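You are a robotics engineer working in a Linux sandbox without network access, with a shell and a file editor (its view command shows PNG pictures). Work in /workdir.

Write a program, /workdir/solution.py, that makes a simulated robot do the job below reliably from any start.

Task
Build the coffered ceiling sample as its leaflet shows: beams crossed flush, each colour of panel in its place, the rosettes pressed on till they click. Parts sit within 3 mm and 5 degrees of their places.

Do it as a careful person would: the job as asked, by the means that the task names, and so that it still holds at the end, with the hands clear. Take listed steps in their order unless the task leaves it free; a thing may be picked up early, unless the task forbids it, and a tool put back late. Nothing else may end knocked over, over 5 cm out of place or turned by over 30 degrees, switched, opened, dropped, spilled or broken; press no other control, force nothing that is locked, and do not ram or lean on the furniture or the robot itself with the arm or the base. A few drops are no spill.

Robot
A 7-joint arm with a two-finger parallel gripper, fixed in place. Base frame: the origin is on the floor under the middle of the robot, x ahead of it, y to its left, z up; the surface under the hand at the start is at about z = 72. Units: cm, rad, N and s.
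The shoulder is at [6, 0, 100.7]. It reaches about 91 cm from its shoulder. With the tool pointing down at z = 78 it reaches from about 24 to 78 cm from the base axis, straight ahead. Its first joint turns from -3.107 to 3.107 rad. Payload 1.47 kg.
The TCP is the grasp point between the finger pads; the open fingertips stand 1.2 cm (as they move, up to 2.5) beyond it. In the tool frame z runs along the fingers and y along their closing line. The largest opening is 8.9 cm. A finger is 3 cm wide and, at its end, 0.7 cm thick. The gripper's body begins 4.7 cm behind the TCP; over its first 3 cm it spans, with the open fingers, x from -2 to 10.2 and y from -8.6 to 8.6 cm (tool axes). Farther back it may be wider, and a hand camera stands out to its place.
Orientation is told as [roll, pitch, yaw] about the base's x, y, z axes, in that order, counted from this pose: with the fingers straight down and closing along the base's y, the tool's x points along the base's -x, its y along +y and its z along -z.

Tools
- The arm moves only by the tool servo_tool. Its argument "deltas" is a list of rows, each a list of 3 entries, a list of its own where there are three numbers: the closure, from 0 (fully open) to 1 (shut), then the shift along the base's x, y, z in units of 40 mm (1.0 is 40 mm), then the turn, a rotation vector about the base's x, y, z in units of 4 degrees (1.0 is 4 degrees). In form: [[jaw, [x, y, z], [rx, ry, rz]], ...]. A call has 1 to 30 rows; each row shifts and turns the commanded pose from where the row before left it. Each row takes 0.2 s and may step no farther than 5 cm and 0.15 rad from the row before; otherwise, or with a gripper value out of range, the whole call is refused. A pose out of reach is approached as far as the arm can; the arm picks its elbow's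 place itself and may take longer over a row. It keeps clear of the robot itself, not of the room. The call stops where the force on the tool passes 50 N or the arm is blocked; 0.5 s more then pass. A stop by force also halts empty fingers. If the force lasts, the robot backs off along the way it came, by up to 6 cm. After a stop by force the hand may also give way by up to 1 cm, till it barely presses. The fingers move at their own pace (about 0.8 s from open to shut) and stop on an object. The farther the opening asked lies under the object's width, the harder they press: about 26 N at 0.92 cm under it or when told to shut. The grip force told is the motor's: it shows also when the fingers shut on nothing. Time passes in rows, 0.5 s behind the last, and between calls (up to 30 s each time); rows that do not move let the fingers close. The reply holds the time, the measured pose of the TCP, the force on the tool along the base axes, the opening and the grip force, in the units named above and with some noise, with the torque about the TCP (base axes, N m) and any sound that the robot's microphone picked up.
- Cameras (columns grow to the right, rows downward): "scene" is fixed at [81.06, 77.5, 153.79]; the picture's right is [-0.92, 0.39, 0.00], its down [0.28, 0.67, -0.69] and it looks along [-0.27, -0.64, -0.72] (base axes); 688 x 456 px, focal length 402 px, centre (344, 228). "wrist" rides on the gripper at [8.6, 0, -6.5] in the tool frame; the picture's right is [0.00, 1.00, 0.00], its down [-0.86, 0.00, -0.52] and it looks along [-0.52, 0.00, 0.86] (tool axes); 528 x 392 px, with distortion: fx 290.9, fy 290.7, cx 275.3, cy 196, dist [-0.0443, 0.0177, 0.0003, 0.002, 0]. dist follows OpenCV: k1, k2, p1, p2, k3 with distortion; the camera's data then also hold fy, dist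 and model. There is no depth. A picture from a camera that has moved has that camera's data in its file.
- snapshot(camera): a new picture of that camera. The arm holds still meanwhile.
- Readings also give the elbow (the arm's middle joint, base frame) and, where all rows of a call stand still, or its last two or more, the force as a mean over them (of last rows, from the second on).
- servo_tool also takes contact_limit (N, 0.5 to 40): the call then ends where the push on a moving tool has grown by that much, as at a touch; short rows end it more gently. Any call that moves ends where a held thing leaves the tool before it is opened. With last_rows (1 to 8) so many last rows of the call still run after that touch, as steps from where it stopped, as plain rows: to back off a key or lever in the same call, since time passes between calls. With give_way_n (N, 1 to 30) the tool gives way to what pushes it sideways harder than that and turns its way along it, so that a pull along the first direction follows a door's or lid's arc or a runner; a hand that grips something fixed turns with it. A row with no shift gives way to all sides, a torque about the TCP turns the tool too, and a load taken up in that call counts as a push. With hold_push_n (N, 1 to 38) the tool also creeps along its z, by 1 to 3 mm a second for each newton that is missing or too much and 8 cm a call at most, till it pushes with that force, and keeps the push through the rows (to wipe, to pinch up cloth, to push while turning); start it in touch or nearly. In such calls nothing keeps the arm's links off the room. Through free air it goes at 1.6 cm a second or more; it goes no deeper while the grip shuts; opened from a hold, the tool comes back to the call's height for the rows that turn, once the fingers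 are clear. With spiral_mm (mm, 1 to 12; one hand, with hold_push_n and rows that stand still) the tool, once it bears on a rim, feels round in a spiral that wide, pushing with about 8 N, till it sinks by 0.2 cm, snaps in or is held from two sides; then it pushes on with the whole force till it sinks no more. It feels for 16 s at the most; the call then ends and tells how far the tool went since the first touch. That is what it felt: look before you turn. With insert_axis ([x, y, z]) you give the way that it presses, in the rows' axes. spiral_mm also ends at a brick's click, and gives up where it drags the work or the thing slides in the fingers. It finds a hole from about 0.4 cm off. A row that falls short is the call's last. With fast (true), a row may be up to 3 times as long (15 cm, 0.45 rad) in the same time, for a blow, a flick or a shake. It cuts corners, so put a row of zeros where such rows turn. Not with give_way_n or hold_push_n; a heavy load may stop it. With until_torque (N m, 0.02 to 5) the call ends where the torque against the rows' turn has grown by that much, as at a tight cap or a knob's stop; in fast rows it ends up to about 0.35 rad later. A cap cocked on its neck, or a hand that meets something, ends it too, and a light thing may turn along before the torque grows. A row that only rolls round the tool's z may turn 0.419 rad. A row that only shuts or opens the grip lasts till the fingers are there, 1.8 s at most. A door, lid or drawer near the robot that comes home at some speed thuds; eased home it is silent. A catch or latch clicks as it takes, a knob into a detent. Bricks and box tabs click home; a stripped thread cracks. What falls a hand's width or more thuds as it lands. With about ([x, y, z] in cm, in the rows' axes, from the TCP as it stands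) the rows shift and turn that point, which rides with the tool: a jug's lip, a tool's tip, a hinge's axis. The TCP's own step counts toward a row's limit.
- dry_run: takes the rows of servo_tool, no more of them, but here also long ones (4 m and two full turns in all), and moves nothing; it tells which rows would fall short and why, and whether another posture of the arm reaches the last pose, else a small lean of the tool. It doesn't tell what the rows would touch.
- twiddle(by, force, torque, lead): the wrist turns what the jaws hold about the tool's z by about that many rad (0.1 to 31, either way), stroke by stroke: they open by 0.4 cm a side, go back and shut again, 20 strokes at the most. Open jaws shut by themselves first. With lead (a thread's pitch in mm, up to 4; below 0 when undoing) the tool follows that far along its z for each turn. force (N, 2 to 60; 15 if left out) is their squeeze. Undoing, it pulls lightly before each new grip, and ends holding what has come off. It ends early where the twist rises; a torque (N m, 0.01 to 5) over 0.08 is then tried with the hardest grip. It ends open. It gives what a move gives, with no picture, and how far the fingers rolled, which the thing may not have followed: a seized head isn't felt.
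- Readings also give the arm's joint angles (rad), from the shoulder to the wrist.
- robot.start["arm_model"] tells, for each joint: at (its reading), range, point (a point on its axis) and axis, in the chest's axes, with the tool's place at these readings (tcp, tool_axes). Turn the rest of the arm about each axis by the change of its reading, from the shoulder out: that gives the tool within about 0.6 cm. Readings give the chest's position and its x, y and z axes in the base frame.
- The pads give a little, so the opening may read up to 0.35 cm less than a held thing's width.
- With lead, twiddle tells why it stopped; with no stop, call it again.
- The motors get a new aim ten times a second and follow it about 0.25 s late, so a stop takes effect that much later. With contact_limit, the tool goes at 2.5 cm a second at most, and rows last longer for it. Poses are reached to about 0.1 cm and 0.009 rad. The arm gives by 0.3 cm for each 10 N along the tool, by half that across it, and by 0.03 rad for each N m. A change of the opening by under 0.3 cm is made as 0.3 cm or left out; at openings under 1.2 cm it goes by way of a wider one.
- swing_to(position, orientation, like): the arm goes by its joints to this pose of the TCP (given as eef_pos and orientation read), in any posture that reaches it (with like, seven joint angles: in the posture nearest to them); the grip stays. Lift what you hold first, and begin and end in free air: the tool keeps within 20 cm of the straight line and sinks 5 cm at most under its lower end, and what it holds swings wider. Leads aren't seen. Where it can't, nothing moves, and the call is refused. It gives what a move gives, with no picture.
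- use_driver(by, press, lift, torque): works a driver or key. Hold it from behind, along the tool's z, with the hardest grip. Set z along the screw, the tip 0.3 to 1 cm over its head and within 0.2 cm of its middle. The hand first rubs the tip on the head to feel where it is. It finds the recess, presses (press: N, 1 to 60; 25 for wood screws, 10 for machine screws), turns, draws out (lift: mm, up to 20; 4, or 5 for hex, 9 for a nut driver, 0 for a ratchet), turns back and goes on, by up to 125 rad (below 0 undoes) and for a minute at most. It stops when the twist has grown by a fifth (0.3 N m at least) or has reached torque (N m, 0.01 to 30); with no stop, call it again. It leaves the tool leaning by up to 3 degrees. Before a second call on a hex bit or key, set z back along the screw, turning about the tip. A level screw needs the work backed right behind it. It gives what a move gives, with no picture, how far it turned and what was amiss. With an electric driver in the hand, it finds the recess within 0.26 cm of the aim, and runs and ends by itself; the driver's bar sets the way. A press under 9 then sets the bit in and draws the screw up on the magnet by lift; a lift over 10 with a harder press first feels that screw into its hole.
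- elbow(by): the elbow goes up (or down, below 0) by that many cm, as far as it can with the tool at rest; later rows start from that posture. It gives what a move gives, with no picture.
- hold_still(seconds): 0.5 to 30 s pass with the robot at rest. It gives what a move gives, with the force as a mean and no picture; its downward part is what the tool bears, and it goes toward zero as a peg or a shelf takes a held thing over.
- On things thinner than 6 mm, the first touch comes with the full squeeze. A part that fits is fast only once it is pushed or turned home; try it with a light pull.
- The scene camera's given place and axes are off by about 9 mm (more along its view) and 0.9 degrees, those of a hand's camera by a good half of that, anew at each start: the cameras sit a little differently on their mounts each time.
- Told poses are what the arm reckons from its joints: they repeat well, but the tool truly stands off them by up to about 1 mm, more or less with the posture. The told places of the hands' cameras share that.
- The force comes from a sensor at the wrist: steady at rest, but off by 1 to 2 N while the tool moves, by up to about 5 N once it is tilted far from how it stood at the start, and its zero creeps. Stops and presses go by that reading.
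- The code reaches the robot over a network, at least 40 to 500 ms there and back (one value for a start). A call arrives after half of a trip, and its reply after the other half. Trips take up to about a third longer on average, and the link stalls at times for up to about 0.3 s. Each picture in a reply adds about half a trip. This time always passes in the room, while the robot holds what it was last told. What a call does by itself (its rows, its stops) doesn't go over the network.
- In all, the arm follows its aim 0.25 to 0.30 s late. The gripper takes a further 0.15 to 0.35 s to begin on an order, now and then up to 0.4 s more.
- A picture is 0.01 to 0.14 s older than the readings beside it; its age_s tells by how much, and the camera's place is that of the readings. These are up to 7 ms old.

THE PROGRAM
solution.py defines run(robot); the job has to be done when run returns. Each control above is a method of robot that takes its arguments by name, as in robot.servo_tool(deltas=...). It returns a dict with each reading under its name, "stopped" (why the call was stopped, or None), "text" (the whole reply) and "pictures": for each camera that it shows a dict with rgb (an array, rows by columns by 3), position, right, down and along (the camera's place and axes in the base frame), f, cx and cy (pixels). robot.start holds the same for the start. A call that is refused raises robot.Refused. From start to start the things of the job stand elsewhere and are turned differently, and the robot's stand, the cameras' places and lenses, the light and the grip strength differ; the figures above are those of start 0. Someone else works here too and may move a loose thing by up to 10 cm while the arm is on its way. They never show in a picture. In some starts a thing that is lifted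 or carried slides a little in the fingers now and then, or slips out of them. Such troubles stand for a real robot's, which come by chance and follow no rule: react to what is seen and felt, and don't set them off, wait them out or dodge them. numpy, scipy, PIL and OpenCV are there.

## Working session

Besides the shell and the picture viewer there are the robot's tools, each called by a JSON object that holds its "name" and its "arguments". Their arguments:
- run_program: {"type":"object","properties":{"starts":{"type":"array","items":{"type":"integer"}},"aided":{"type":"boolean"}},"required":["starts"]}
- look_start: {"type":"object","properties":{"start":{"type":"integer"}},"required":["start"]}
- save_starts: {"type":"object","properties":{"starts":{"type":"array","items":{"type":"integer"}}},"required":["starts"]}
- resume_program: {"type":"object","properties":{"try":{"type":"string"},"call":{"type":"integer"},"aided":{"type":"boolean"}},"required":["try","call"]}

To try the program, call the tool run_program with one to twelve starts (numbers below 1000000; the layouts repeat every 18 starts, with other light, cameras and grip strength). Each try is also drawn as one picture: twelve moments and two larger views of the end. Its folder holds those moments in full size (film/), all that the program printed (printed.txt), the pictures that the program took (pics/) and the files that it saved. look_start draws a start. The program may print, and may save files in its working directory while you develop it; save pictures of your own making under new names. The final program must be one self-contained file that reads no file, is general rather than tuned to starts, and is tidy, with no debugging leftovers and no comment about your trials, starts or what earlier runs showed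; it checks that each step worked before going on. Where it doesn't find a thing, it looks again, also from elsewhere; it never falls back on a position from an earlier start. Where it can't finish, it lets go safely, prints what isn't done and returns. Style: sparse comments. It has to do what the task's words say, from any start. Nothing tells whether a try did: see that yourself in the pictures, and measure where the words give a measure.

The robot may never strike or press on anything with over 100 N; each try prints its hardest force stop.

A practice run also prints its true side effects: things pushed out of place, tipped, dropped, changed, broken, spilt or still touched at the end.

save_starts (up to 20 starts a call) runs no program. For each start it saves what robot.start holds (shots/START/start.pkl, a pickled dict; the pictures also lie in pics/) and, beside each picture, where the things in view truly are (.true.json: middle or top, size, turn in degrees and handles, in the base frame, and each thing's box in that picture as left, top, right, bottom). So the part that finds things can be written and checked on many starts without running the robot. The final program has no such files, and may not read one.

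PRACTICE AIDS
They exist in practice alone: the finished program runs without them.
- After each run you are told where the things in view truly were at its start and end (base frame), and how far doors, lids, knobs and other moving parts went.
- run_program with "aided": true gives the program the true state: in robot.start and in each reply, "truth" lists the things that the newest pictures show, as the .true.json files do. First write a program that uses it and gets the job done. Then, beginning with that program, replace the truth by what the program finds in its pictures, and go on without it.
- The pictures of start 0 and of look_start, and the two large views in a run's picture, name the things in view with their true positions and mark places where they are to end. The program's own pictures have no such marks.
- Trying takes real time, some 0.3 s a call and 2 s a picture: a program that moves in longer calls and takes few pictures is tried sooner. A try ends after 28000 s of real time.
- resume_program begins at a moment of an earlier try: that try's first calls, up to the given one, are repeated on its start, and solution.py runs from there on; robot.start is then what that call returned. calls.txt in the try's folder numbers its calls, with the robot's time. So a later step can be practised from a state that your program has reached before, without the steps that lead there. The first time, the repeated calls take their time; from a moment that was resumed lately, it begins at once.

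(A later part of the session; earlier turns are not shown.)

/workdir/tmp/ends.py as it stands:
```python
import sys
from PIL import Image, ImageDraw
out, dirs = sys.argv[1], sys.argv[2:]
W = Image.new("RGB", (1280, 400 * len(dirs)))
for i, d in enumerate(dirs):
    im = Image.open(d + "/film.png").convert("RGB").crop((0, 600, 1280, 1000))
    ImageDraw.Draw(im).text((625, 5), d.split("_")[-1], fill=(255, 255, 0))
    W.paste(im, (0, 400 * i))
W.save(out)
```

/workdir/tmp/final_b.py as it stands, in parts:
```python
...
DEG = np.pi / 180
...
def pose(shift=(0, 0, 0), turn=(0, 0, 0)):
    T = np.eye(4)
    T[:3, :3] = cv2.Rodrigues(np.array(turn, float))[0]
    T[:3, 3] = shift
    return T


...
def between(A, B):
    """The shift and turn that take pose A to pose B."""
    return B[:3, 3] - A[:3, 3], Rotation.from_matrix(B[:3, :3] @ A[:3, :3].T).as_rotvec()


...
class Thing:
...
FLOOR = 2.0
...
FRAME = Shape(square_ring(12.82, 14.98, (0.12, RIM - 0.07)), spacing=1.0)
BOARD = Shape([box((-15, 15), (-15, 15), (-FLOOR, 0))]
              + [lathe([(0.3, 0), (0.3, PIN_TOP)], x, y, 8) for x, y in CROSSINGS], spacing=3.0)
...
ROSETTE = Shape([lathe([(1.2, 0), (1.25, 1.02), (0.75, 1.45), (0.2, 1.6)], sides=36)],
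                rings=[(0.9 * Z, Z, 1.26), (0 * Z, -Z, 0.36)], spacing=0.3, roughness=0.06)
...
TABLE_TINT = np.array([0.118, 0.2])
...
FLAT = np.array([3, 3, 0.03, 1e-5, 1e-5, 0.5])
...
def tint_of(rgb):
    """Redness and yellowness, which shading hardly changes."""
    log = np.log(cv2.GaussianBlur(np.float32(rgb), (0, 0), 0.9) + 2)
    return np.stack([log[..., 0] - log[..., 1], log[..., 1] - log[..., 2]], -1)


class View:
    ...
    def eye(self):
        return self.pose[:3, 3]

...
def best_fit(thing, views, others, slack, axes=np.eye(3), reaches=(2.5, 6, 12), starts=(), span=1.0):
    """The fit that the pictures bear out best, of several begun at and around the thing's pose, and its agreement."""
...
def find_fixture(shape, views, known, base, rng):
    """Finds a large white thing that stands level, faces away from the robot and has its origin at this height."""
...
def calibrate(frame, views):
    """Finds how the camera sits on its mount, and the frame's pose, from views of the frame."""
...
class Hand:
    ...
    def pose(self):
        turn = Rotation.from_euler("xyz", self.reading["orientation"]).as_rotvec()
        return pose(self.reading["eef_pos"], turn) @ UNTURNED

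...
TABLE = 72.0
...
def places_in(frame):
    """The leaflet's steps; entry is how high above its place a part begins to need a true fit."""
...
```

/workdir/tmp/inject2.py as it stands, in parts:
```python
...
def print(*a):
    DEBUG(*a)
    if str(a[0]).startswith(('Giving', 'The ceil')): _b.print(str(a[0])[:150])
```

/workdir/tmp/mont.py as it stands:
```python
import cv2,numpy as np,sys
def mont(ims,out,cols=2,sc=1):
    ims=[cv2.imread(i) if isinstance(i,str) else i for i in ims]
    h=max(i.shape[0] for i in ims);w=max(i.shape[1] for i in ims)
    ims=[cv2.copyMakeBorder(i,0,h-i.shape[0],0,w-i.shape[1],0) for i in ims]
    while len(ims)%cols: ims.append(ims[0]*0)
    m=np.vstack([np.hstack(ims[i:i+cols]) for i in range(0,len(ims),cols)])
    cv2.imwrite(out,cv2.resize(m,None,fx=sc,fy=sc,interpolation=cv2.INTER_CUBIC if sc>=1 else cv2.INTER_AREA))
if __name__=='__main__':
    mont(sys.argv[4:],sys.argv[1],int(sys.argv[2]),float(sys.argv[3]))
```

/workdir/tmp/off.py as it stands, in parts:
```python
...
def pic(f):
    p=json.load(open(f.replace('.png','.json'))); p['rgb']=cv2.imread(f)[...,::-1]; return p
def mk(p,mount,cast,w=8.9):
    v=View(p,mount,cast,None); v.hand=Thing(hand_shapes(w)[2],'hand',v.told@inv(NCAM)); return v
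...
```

View /workdir/tmp/ends_c.png

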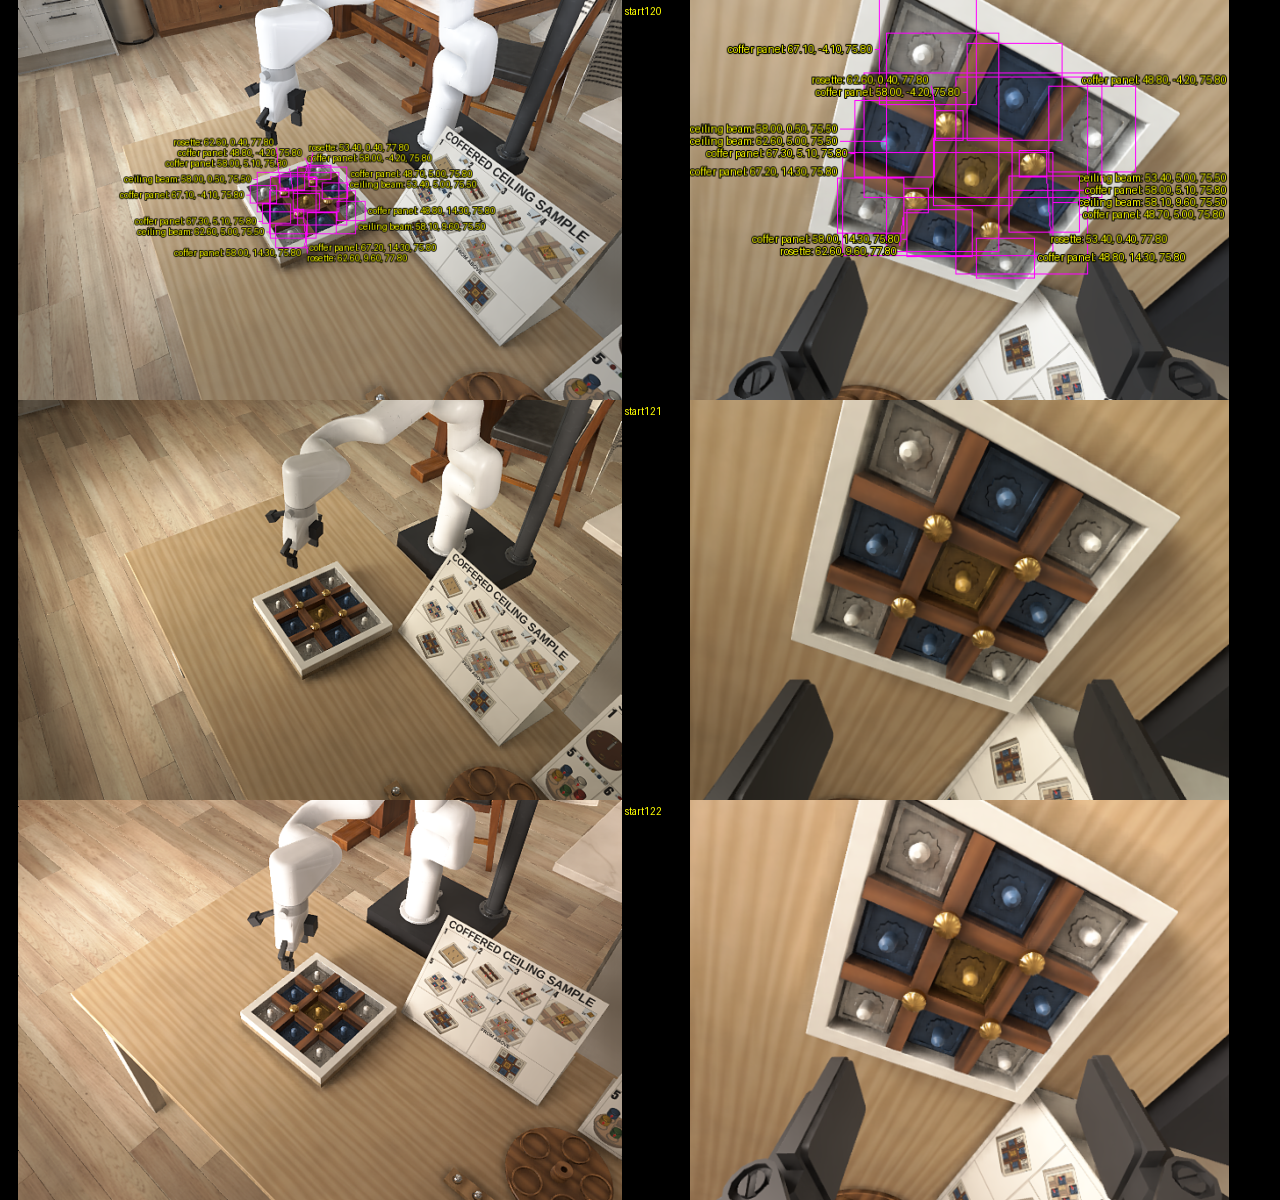

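View /workdir/tmp/ends_d.png

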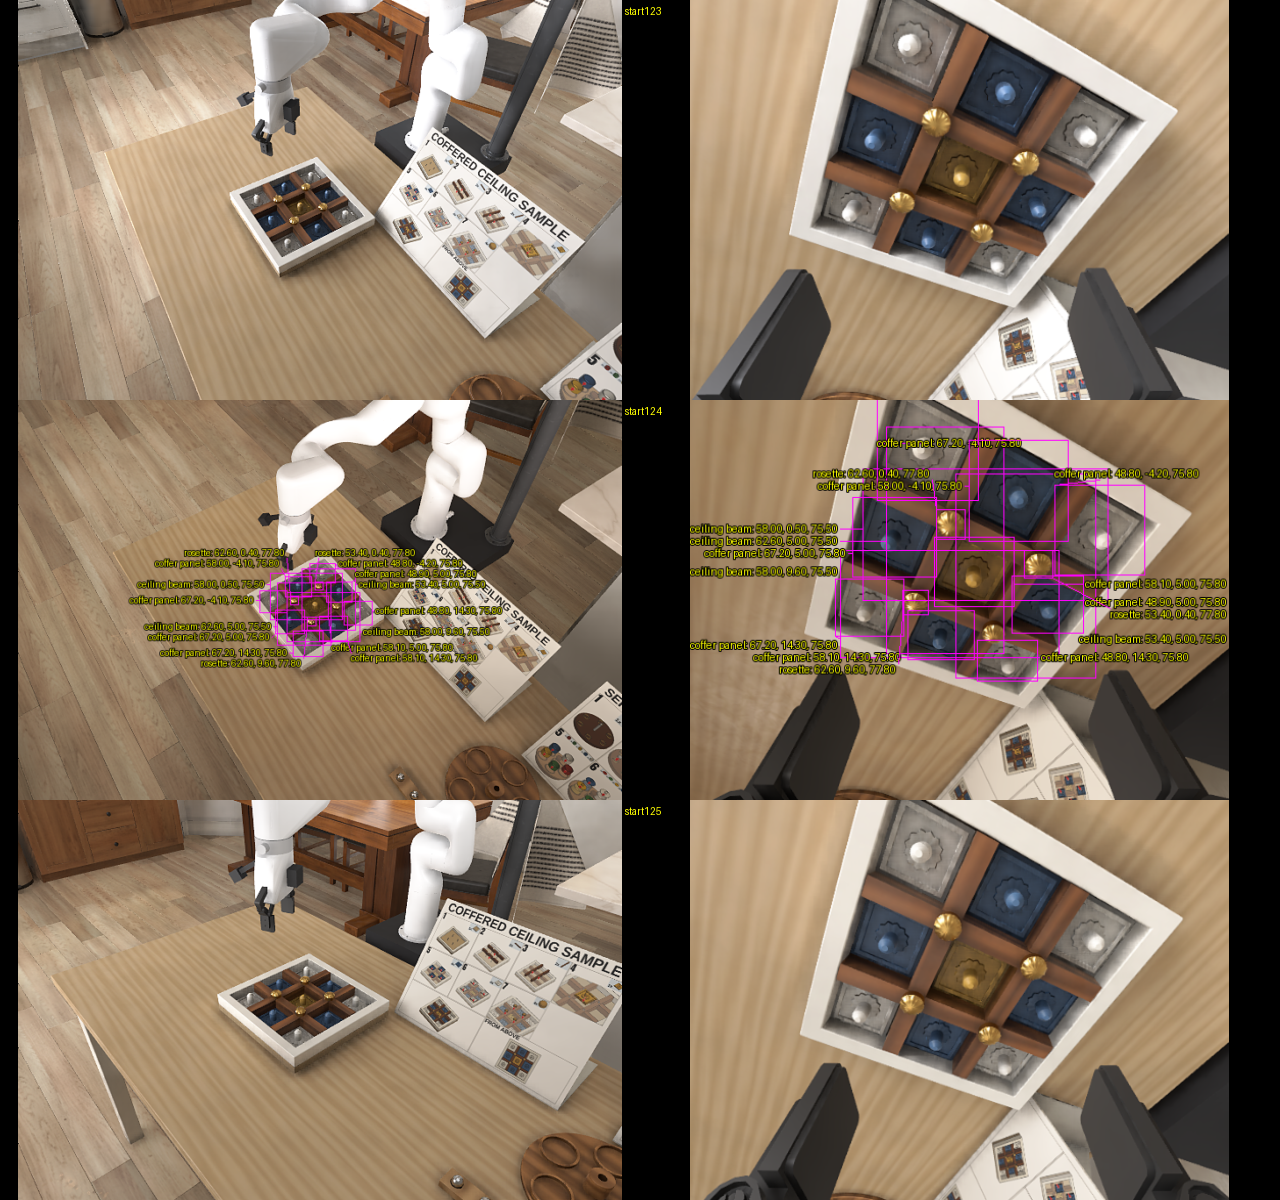

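{"name": "run_program", "arguments": {"starts": [126,127,128,129,130,131]}}

```text
start 126: the program ran to its end; ended at 825 s after 488 calls; force stops 0; side effects: none; picture: runs/040_start126/film.png
truly, at the start (base frame, cm): 
truly, at the end (base frame, cm): ceiling beam middle [62.6, 5.0, 75.5], turned -90.0 degrees; ceiling beam middle [53.4, 5.0, 75.5], turned -90.0 degrees; ceiling beam middle [58.0, 0.4, 75.5], turned 180.0 degrees; ceiling beam middle [58.0, 9.6, 75.5], turned 180.0 degrees; coffer panel middle [58.0, 5.0, 75.8], turned 90.0 degrees; coffer panel middle [67.3, -4.2, 75.8], turned 90.0 degrees; coffer panel middle [48.8, 5.0, 75.8], turned 90.0 degrees; coffer panel middle [67.2, 14.2, 75.8], turned 90.0 degrees; coffer panel middle [58.0, 14.2, 75.8], turned 90.0 degrees; coffer panel middle [58.1, -4.1, 75.8], turned 90.0 degrees; coffer panel middle [48.9, 14.3, 75.8], turned 180.0 degrees; coffer panel middle [67.2, 5.0, 75.8], turned 90.0 degrees; coffer panel middle [48.9, -4.2, 75.8], turned 180.0 degrees; rosette middle [62.6, 9.6, 77.8], turned 38.0 degrees; rosette middle [53.4, 0.4, 77.8], turned 27.0 degrees; rosette middle [62.6, 0.4, 77.8], turned 29.0 degrees
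The ceiling sample is built.

start 127: the program ran to its end; ended at 837 s after 502 calls; force stops 0; side effects: none; picture: runs/040_start127/film.png
truly, at the start (base frame, cm): 
truly, at the end (base frame, cm): 
The ceiling sample is built.

start 128: the program ran to its end; ended at 1010 s after 554 calls; force stops 0; side effects: none; picture: runs/040_start128/film.png
truly, at the start (base frame, cm): ceiling beam middle [60.0, 25.0, 73.5], turned 173.0 degrees; ceiling beam middle [59.5, 30.8, 73.5], turned -178.0 degrees; ceiling beam middle [57.5, 36.8, 73.5], turned 177.0 degrees; ceiling beam middle [63.6, 42.9, 73.5], turned -179.0 degrees; coffer panel middle [71.4, -16.7, 73.8], turned 83.0 degrees; coffer panel middle [70.9, -26.9, 73.8], turned 95.0 degrees; coffer panel middle [72.5, -38.4, 73.8], turned 100.0 degrees; coffer panel middle [61.8, -16.8, 73.8], turned 90.0 degrees; coffer panel middle [57.8, -26.4, 73.8], turned 80.0 degrees; coffer panel middle [57.4, -38.9, 73.8], turned 96.0 degrees; coffer panel middle [37.4, -13.1, 73.8], turned 90.0 degrees; coffer panel middle [35.8, -25.6, 73.8], turned 115.0 degrees; coffer panel middle [47.1, -36.0, 73.8], turned 83.0 degrees; rosette middle [71.7, 48.6, 72.8], turned 126.0 degrees; rosette middle [73.5, 38.7, 72.8], turned 101.0 degrees; rosette middle [45.0, 44.4, 72.8], turned 66.0 degrees
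truly, at the end (base frame, cm): ceiling beam middle [62.6, 5.0, 75.5], turned -90.0 degrees; ceiling beam middle [53.4, 5.0, 75.5], turned -90.0 degrees; ceiling beam middle [58.0, 0.4, 75.5], turned 180.0 degrees; ceiling beam middle [58.0, 9.6, 75.5], turned 180.0 degrees; coffer panel middle [57.9, 5.0, 75.8], turned 90.0 degrees; coffer panel middle [67.2, -4.2, 75.8], turned 90.0 degrees; coffer panel middle [57.9, -4.2, 75.8], turned 90.0 degrees; coffer panel middle [67.2, 14.3, 75.8], turned 90.0 degrees; coffer panel middle [58.0, 14.2, 75.8], turned 90.0 degrees; coffer panel middle [48.7, 5.0, 75.8], turned 90.0 degrees; coffer panel middle [48.8, 14.2, 75.8], turned 90.0 degrees; coffer panel middle [67.2, 4.9, 75.8], turned 180.0 degrees; coffer panel middle [48.8, -4.2, 75.8], turned 90.0 degrees; rosette middle [62.6, 9.6, 77.8], turned 104.0 degrees; rosette middle [53.4, 0.4, 77.8], turned 78.0 degrees; rosette middle [62.6, 0.4, 77.8], turned 28.0 degrees
gold panel (+0, +0): the part slipped out of the fingers
white panel (-9, -9): the part slipped out of the fingers
rosette (-5, +5): the part slipped out of the fingers
The ceiling sample is built.

start 129: the program ran to its end; ended at 802 s after 485 calls; force stops 0; side effects: none; picture: runs/040_start129/film.png
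truly, at the start (base frame, cm): ceiling beam middle [58.3, 24.2, 73.5], turned 176.0 degrees; ceiling beam middle [61.9, 31.3, 73.5], turned -178.0 degrees; ceiling beam middle [60.4, 36.5, 73.5], turned -177.0 degrees; ceiling beam middle [65.4, 41.9, 73.5], turned 179.0 degrees; coffer panel middle [74.3, -15.9, 73.8], turned 86.0 degrees; coffer panel middle [67.8, -26.1, 73.8], turned 78.0 degrees; coffer panel middle [66.9, -38.4, 73.8], turned 86.0 degrees; coffer panel middle [61.9, -16.3, 73.8], turned 85.0 degrees; coffer panel middle [57.9, -25.3, 73.8], turned 91.0 degrees; coffer panel middle [58.0, -38.7, 73.8], turned 90.0 degrees; coffer panel middle [44.6, -17.0, 73.8], turned 91.0 degrees; coffer panel middle [45.1, -26.6, 73.8], turned 91.0 degrees; coffer panel middle [39.3, -38.3, 73.8], turned 111.0 degrees; rosette middle [74.7, 47.7, 72.8], turned 84.0 degrees; rosette middle [68.4, 47.2, 72.8], turned 96.0 degrees; rosette middle [55.2, 51.0, 72.8], turned 83.0 degrees
truly, at the end (base frame, cm): ceiling beam middle [62.6, 5.0, 75.5], turned -90.0 degrees; ceiling beam middle [53.4, 5.0, 75.5], turned -90.0 degrees; ceiling beam middle [58.1, 0.4, 75.5], turned -180.0 degrees; ceiling beam middle [58.0, 9.6, 75.5], turned -180.0 degrees; coffer panel middle [58.1, 5.0, 75.8], turned 90.0 degrees; coffer panel middle [67.3, -4.1, 75.8], turned 90.0 degrees; coffer panel middle [58.1, -4.2, 75.8], turned 91.0 degrees; coffer panel middle [67.2, 14.3, 75.8], turned 90.0 degrees; coffer panel middle [57.9, 14.3, 75.8], turned 90.0 degrees; coffer panel middle [48.8, 5.1, 75.8], turned 90.0 degrees; coffer panel middle [48.8, 14.2, 75.8], turned 90.0 degrees; coffer panel middle [67.1, 5.1, 75.8], turned 90.0 degrees; coffer panel middle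 [48.8, -4.2, 75.8], turned -180.0 degrees; rosette middle [53.4, 9.6, 77.8], turned 65.0 degrees; rosette middle [53.4, 0.4, 77.8], turned 71.0 degrees; rosette middle [62.6, 9.6, 77.8], turned 42.0 degrees
lower beam (-5, +0): the part slipped out of the fingers
The ceiling sample is built.

start 130: the program ran to its end; ended at 967 s after 537 calls; force stops 0; side effects: none; picture: runs/040_start130/film.png
truly, at the start (base frame, cm): 
truly, at the end (base frame, cm): 
blue panel (-9, +0): the parts don't lie as they did
The ceiling sample is built.

start 131: the program ran to its end; ended at 924 s after 519 calls; force stops 0; side effects: none; picture: runs/040_start131/film.png
truly, at the start (base frame, cm): ceiling beam middle [61.2, 24.6, 73.5], turned -179.0 degrees; ceiling beam middle [59.9, 29.7, 73.5], turned -179.0 degrees; ceiling beam middle [66.6, 35.3, 73.5], turned 173.0 degrees; ceiling beam middle [56.3, 41.8, 73.5], turned -178.0 degrees; coffer panel middle [73.4, -16.8, 73.8], turned 77.0 degrees; coffer panel middle [70.9, -27.5, 73.8], turned 98.0 degrees; coffer panel middle [73.3, -40.4, 73.8], turned 122.0 degrees; coffer panel middle [60.8, -16.6, 73.8], turned 80.0 degrees; coffer panel middle [59.7, -26.3, 73.8], turned 97.0 degrees; coffer panel middle [57.4, -37.4, 73.8], turned 77.0 degrees; coffer panel middle [43.4, -17.1, 73.8], turned 76.0 degrees; coffer panel middle [44.2, -27.0, 73.8], turned 93.0 degrees; coffer panel middle [39.3, -36.8, 73.8], turned 113.0 degrees; rosette middle [72.5, 50.9, 72.8], turned 98.0 degrees; rosette middle [53.3, 51.7, 72.8], turned 69.0 degrees; rosette middle [50.4, 34.4, 72.8], turned 53.0 degrees
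truly, at the end (base frame, cm): 
rosette (+5, -5): the part couldn't be put in as it was held
rosette (-5, +5): the part couldn't be put in as it was held
The ceiling sample is built.
```

```bash
cd /workdir/tmp && cat > measure_end.py <<'EOF'
from off import *
for d in sys.argv[1:]:
    fs = sorted(glob.glob(d + '/pics/*wrist.png'), key=lambda f: int(os.path.basename(f).split('_')[0]))
    fs = [f for f in fs if not os.path.basename(f).startswith('000')]
    ps = [pic(f) for f in fs[:10]]
    cast = np.median([tint_of(p['rgb'][:200]) for p in ps[:5]], axis=(0, 1, 2)) - TABLE_TINT
    vs = [mk(p, np.eye(4), cast) for p in ps]
    fr = find_fixture(FRAME, vs[:5], [], TABLE + FLOOR, np.random.default_rng(0))
    mount, fr0 = calibrate(fr, vs)
    vs = [mk(pic(f), mount, cast) for f in fs[-3:]]
    fr, s = best_fit(fr0, vs, [], FLAT * (1, 1, 0.01, 1, 1, 1))
    pl = places_in(fr.pose)
    th = [Thing(p.shape, p.colour, p.pose) for p in pl]
    fix = [fr, Thing(BOARD, 'wood', fr.pose)]
    rows = []
    for p, t in zip(pl, th):
        fit, sc = best_fit(t, vs, fix + [o for o in th if o is not t], np.array([.5, .5, .5, .1, .1, .1]), reaches=(2.5, 6), span=0)
        sh, tu = between(p.pose, fit.pose)
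        sh = fit.middle - t.middle
        if p.shape is ROSETTE: tu[2] = 0
        rows.append((norm(sh) * 10, norm(tu) / DEG, sc, sh[2] * 10))
    r = np.array(rows)
    print(d.split('/')[-1], 'frame moved mm %.1f' % (10 * norm(between(fr0.pose, fr.pose)[0])),
          '| beams %.1f mm %.1f deg' % tuple(r[:4, :2].max(0)), '| panels %.1f mm %.1f deg' % tuple(r[4:13, :2].max(0)),
          '| rosettes %.1f mm %.1f deg' % tuple(r[13:, :2].max(0)), 'dz', r[13:, 3].round(1), '| min score %.2f' % r[:, 2].min(), flush=True)
EOF
timeout 550 python3 measure_end.py ../runs/038_start1* ../runs/039_start1*
```

```text
038_start114 frame moved mm 0.1 | beams 0.9 mm 1.7 deg | panels 1.3 mm 1.7 deg | rosettes 0.7 mm 3.9 deg dz [-0.3 -0.4 -0.7 -0.5] | min score 0.62
038_start115 frame moved mm 0.4 | beams 0.7 mm 1.8 deg | panels 1.2 mm 1.0 deg | rosettes 1.0 mm 3.9 deg dz [-0.8 -0.3 -0.2 -0.3] | min score 0.63
038_start116 frame moved mm 0.5 | beams 1.0 mm 2.0 deg | panels 1.2 mm 1.1 deg | rosettes 0.9 mm 3.8 deg dz [-0.6 -0.8 -0.3 -0.5] | min score 0.63
038_start117 frame moved mm 0.1 | beams 1.0 mm 2.6 deg | panels 1.1 mm 0.9 deg | rosettes 0.7 mm 3.9 deg dz [-0.3  0.3 -0.4 -0.4] | min score 0.58
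038_start118 frame moved mm 0.3 | beams 1.3 mm 1.9 deg | panels 1.6 mm 1.3 deg | rosettes 1.0 mm 4.7 deg dz [-0.8 -0.7 -0.5 -0.3] | min score 0.59
038_start119 frame moved mm 0.3 | beams 1.4 mm 2.4 deg | panels 1.8 mm 1.0 deg | rosettes 1.0 mm 3.6 deg dz [-0.7 -0.3 -0.8 -0.7] | min score 0.59
039_start120 frame moved mm 0.2 | beams 1.1 mm 1.7 deg | panels 1.8 mm 1.2 deg | rosettes 0.5 mm 3.7 deg dz [-0.1  0.1  0.   0. ] | min score 0.63
039_start121 frame moved mm 0.8 | beams 0.9 mm 2.3 deg | panels 1.3 mm 1.0 deg | rosettes 1.2 mm 4.0 deg dz [-1.  -1.1 -0.5 -0.9] | min score 0.58
039_start122 frame moved mm 0.2 | beams 1.1 mm 2.8 deg | panels 1.4 mm 1.4 deg | rosettes 1.2 mm 4.0 deg dz [-1.  -0.  -0.6 -0.4] | min score 0.58
039_start123 frame moved mm 0.9 | beams 1.1 mm 2.4 deg | panels 1.6 mm 1.0 deg | rosettes 1.1 mm 2.3 deg dz [-0.8 -0.8 -0.7 -0.8] | min score 0.62
039_start124 frame moved mm 0.3 | beams 0.8 mm 4.2 deg | panels 1.3 mm 1.0 deg | rosettes 1.1 mm 5.3 deg dz [-0.2  0.  -0.9 -0.3] | min score 0.60
039_start125 frame moved mm 0.5 | beams 0.8 mm 1.4 deg | panels 1.6 mm 1.2 deg | rosettes 1.3 mm 1.7 deg dz [-0.9 -0.5 -1.  -0.1] | min score 0.63
```

```bash
cd /workdir/tmp && sed -i "s/'| min score/'tilt', r[13:, 1].round(1), '| min score/" measure_end.py && timeout 550 python3 measure_end.py ../runs/039_start124 ../runs/040_start1*; cd ..; python3 tmp/ends.py tmp/ends_e.png runs/040_start12{6,7,8}; python3 tmp/ends.py tmp/ends_f.png runs/040_start129 runs/040_start13{0,1}; echo; cat runs/03[89]_start*/printed.txt runs/040_start*/printed.txt | sed 's/^.*: //' | sort | uniq -c; grep -l slipped runs/03[89]_start*/printed.txt runs/040_start*/printed.txt | wc -l; for d in runs/03[89]_start* runs/040_start*; do cmp $d/solution.py solution.py; done; grep -n '#' solution.py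 | cut -c1-140; grep -n 'open(\|pickle\|imwrite' solution.py
```

```text
039_start124 frame moved mm 0.3 | beams 0.8 mm 4.2 deg | panels 1.3 mm 1.0 deg | rosettes 1.1 mm 5.3 deg dz [-0.2  0.  -0.9 -0.3] tilt [1.4 2.4 5.3 5.2] | min score 0.60
040_start126 frame moved mm 0.1 | beams 0.9 mm 1.3 deg | panels 1.1 mm 0.7 deg | rosettes 0.7 mm 3.5 deg dz [-0.4 -0.5  0.2  0.1] tilt [2.3 3.5 2.3 0.8] | min score 0.64
040_start127 frame moved mm 1.1 | beams 1.0 mm 1.8 deg | panels 1.4 mm 1.2 deg | rosettes 1.5 mm 4.2 deg dz [-1.2 -1.2 -1.  -0.6] tilt [1.9 4.2 1.1 3.1] | min score 0.62
040_start128 frame moved mm 0.4 | beams 1.6 mm 5.6 deg | panels 1.6 mm 1.8 deg | rosettes 1.5 mm 4.5 deg dz [-1.2 -1.3 -1.3 -1.1] tilt [3.1 4.5 3.  4. ] | min score 0.55
040_start129 frame moved mm 0.1 | beams 0.9 mm 2.1 deg | panels 1.4 mm 1.1 deg | rosettes 0.8 mm 4.0 deg dz [-0.5 -0.5 -0.7 -0.6] tilt [1.5 3.6 0.3 4. ] | min score 0.60
040_start130 frame moved mm 0.3 | beams 1.5 mm 1.9 deg | panels 1.7 mm 0.7 deg | rosettes 0.3 mm 3.1 deg dz [-0.  -0.  -0.1 -0.2] tilt [0.7 3.1 0.7 3. ] | min score 0.61
040_start131 frame moved mm 0.3 | beams 1.1 mm 1.7 deg | panels 1.4 mm 1.4 deg | rosettes 1.2 mm 2.4 deg dz [-1.1 -0.7 -0.7 -0.7] tilt [1.6 2.4 0.7 1.9] | min score 0.66

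     18 The ceiling sample is built.
      1 the part can't be set down as planned
      3 the part couldn't be put in as it was held
      2 the part doesn't sit in its place
     19 the part slipped out of the fingers
      4 the parts don't lie as they did
9
21:# ---------------------------------------------------------------- geometry
178:# ---------------------------------------------------------------- the kit and the hand
227:# ---------------------------------------------------------------- pictures
232:# How far a fit may shift along and turn about x, y and z.
596:        # Face down, a panel shows only its outline, and that also fits one that lies face up.
626:# ---------------------------------------------------------------- the arm
784:# ---------------------------------------------------------------- the work and how to handle it
1194:# ---------------------------------------------------------------- the job
1218:    # ---- getting about
1243:    # ---- looking
1357:    # ---- handling
1533:    # ---- the steps
```

View /workdir/tmp/ends_e.png

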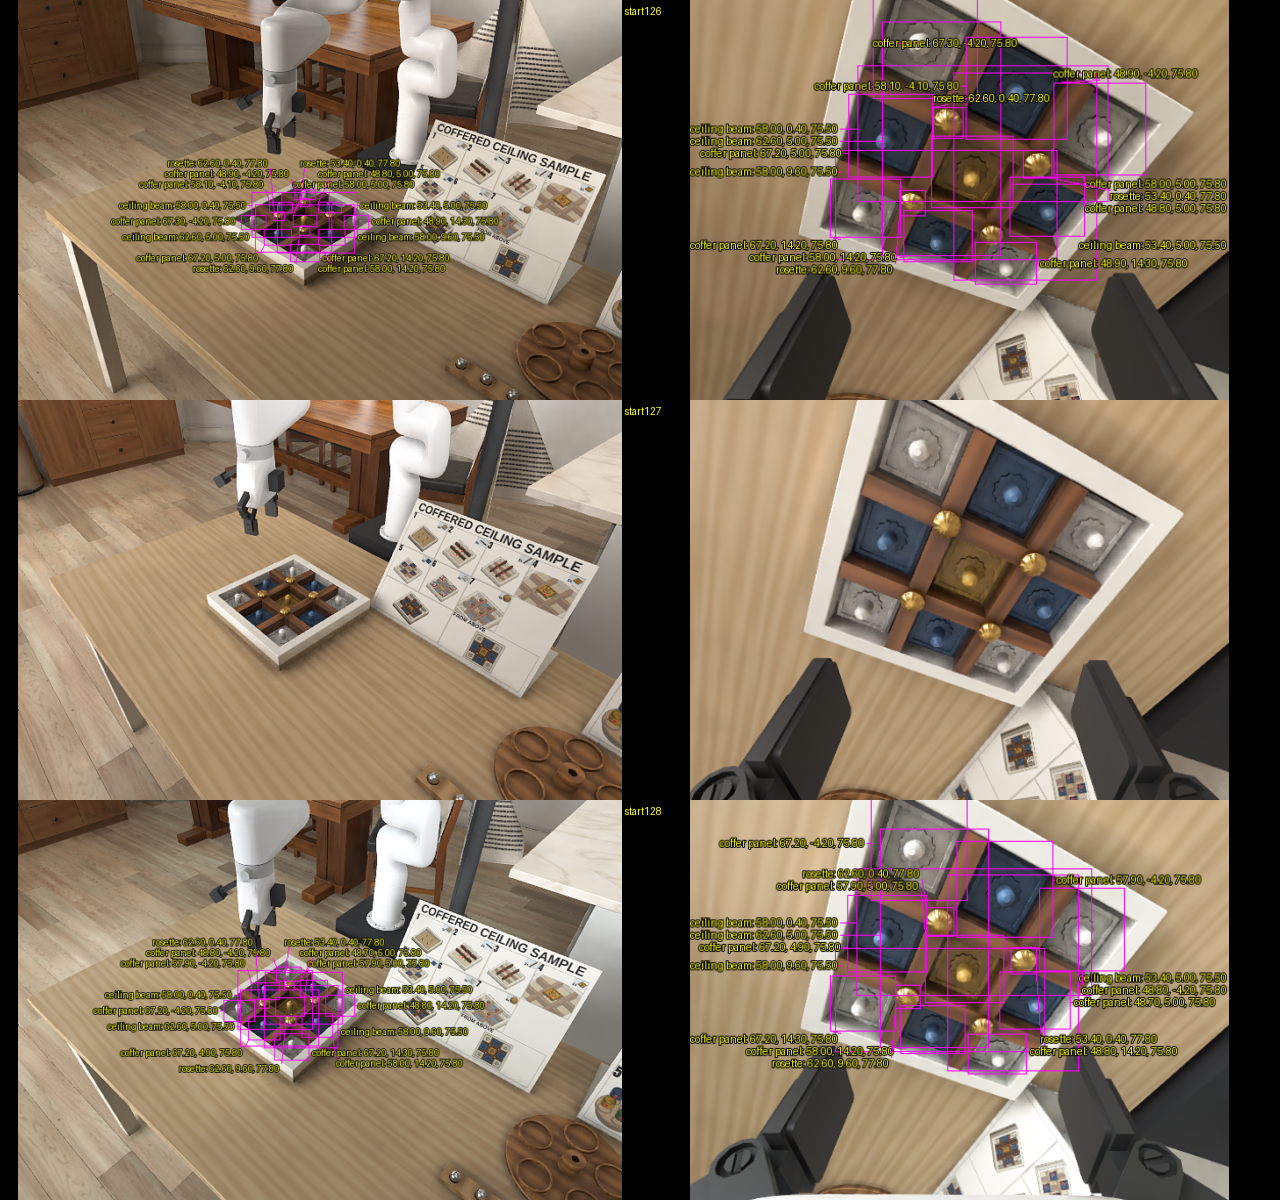

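View /workdir/tmp/ends_f.png

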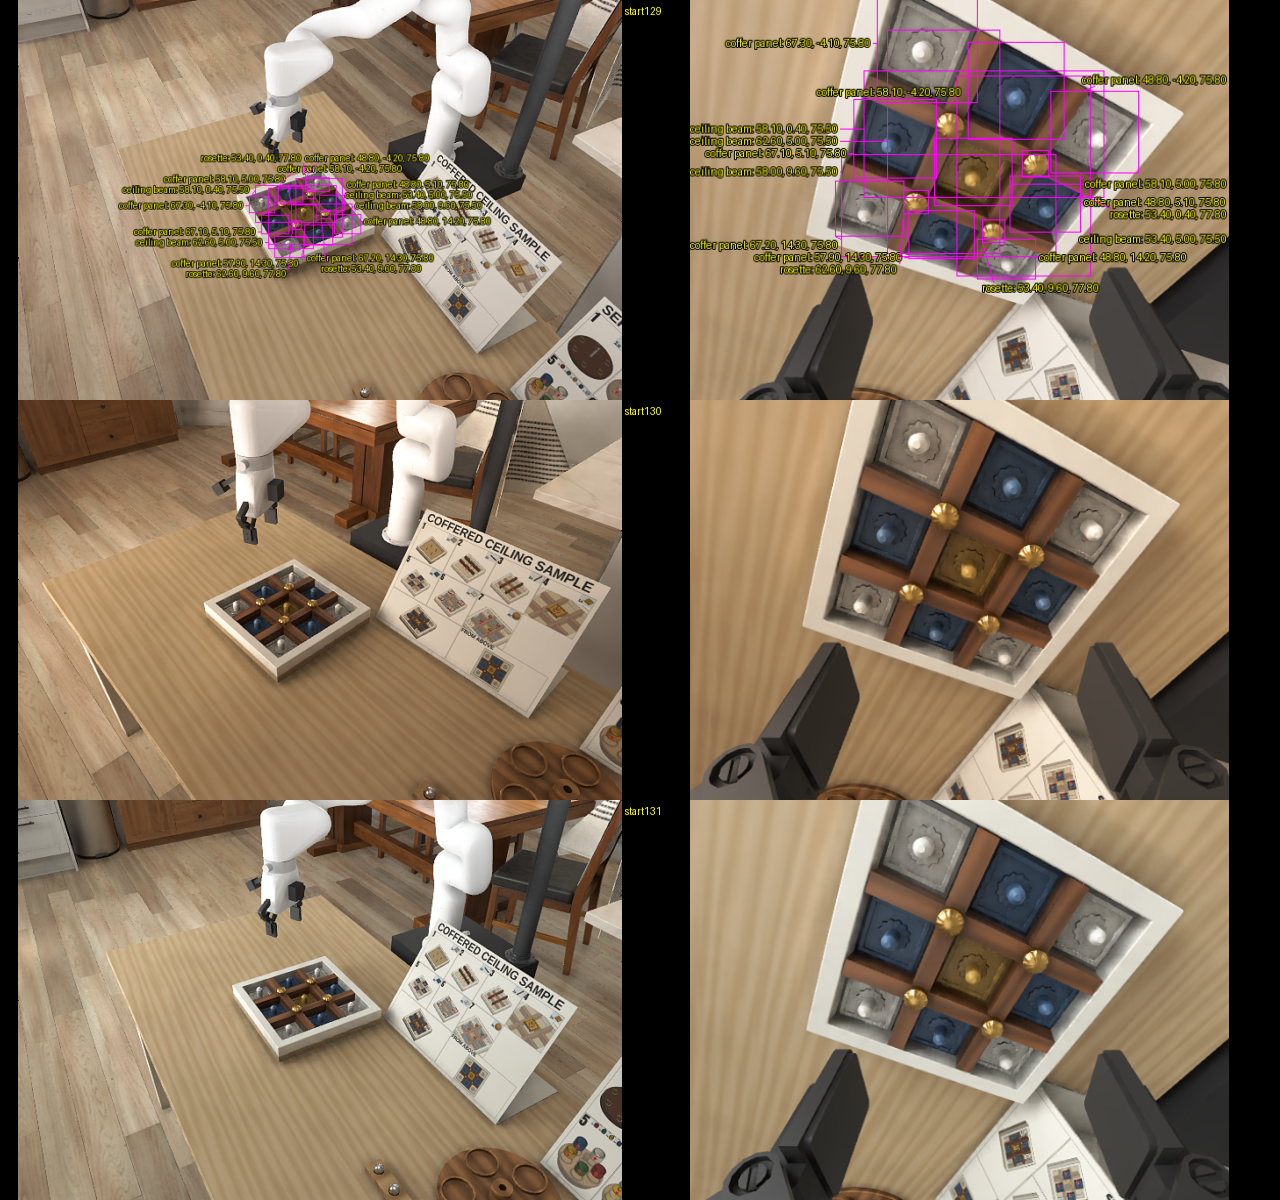

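```bash
cd /workdir/tmp && python3 - <<'EOF'
s = open('measure_end.py').read()
s = s.replace("        rows.append(", """        if norm(tu) / DEG > 4:
            oth = fix + [o for o in th if o is not t]
            alt = [between(p.pose, best_fit(t, [vs[i] for i in k], oth, np.array([.5, .5, .5, .1, .1, .1]), reaches=(2.5,), span=0)[0].pose)[1] @ p.pose[:3, :3] / DEG for k in ((0, 1, 2), (0, 1), (0, 2), (1, 2))]
            print('  ', p.name, 'turn in own axes', (tu @ p.pose[:3, :3] / DEG).round(1), 'other view sets', [a.round(1).tolist() for a in alt])
        rows.append(""")
open('measure_end2.py', 'w').write(s)
EOF
timeout 500 python3 measure_end2.py ../runs/039_start124 ../runs/040_start128; cd ..; cmp solution.py tmp/final_b.py && echo same
```

```text
   upper beam (+0, +5) turn in own axes [ 4.2 -0.1 -0.2] other view sets [[4.2, -0.1, -0.2], [4.1, -0.4, -0.1], [1.2, -0.0, -0.1], [4.5, -0.3, -0.2]]
   rosette (-5, +5) turn in own axes [-5.2 -1.2 -0. ] other view sets [[-0.2, 0.6, -0.1], [0.5, 0.9, 1.8], [-0.7, -0.3, -0.9], [-1.4, 0.7, 3.8]]
   rosette (+5, +5) turn in own axes [ 3.2  4.1 -0. ] other view sets [[1.6, 4.5, 0.4], [1.4, 5.6, -0.8], [-2.6, 2.0, 2.7], [1.3, 6.0, -2.2]]
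039_start124 frame moved mm 0.3 | beams 0.8 mm 4.2 deg | panels 1.3 mm 1.0 deg | rosettes 1.1 mm 5.3 deg dz [-0.2  0.  -0.9 -0.3] tilt [1.4 2.4 5.3 5.2] | min score 0.60
   upper beam (+0, -5) turn in own axes [-5.6 -0.5  0.4] other view sets [[-1.7, -0.3, 0.3], [-1.0, -0.2, 0.3], [-0.8, -0.0, 0.2], [-1.1, -0.4, 0.1]]
   rosette (+5, -5) turn in own axes [ 4.  -1.9  0. ] other view sets [[5.3, 1.5, -3.9], [-0.8, 1.6, 2.5], [4.9, 2.8, -5.9], [8.2, -1.0, -0.8]]
   rosette (+5, +5) turn in own axes [4. 0. 0.] other view sets [[3.0, 3.6, -2.1], [-3.7, 3.1, 2.6], [1.6, 1.3, 2.1], [3.0, 5.7, -8.2]]
040_start128 frame moved mm 0.4 | beams 1.6 mm 5.6 deg | panels 1.6 mm 1.8 deg | rosettes 1.5 mm 4.5 deg dz [-1.2 -1.3 -1.3 -1.1] tilt [3.1 4.5 3.  4. ] | min score 0.55
same
```

View /workdir/runs/039_start123/film.png

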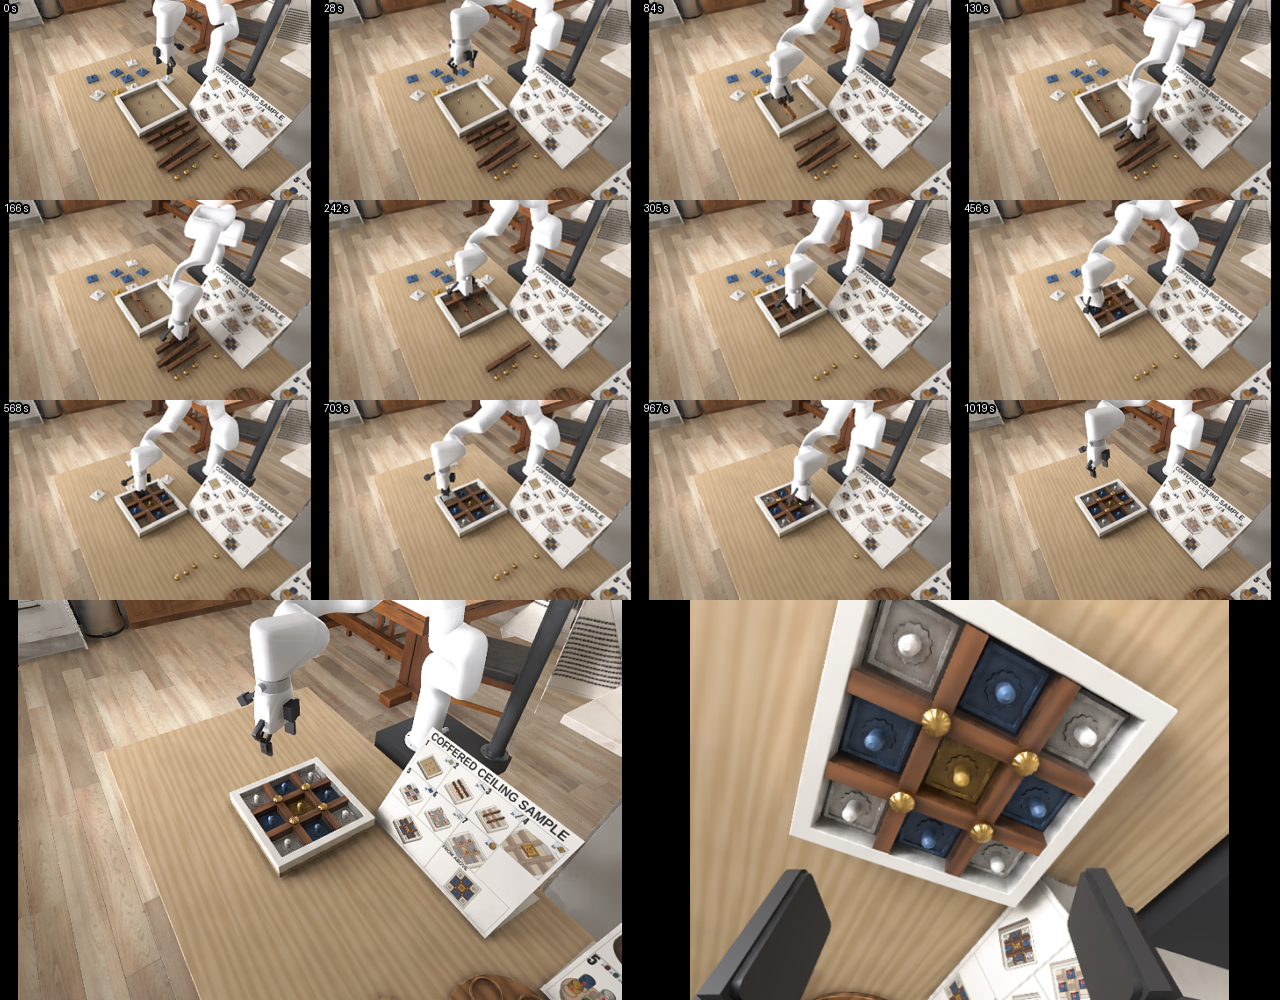

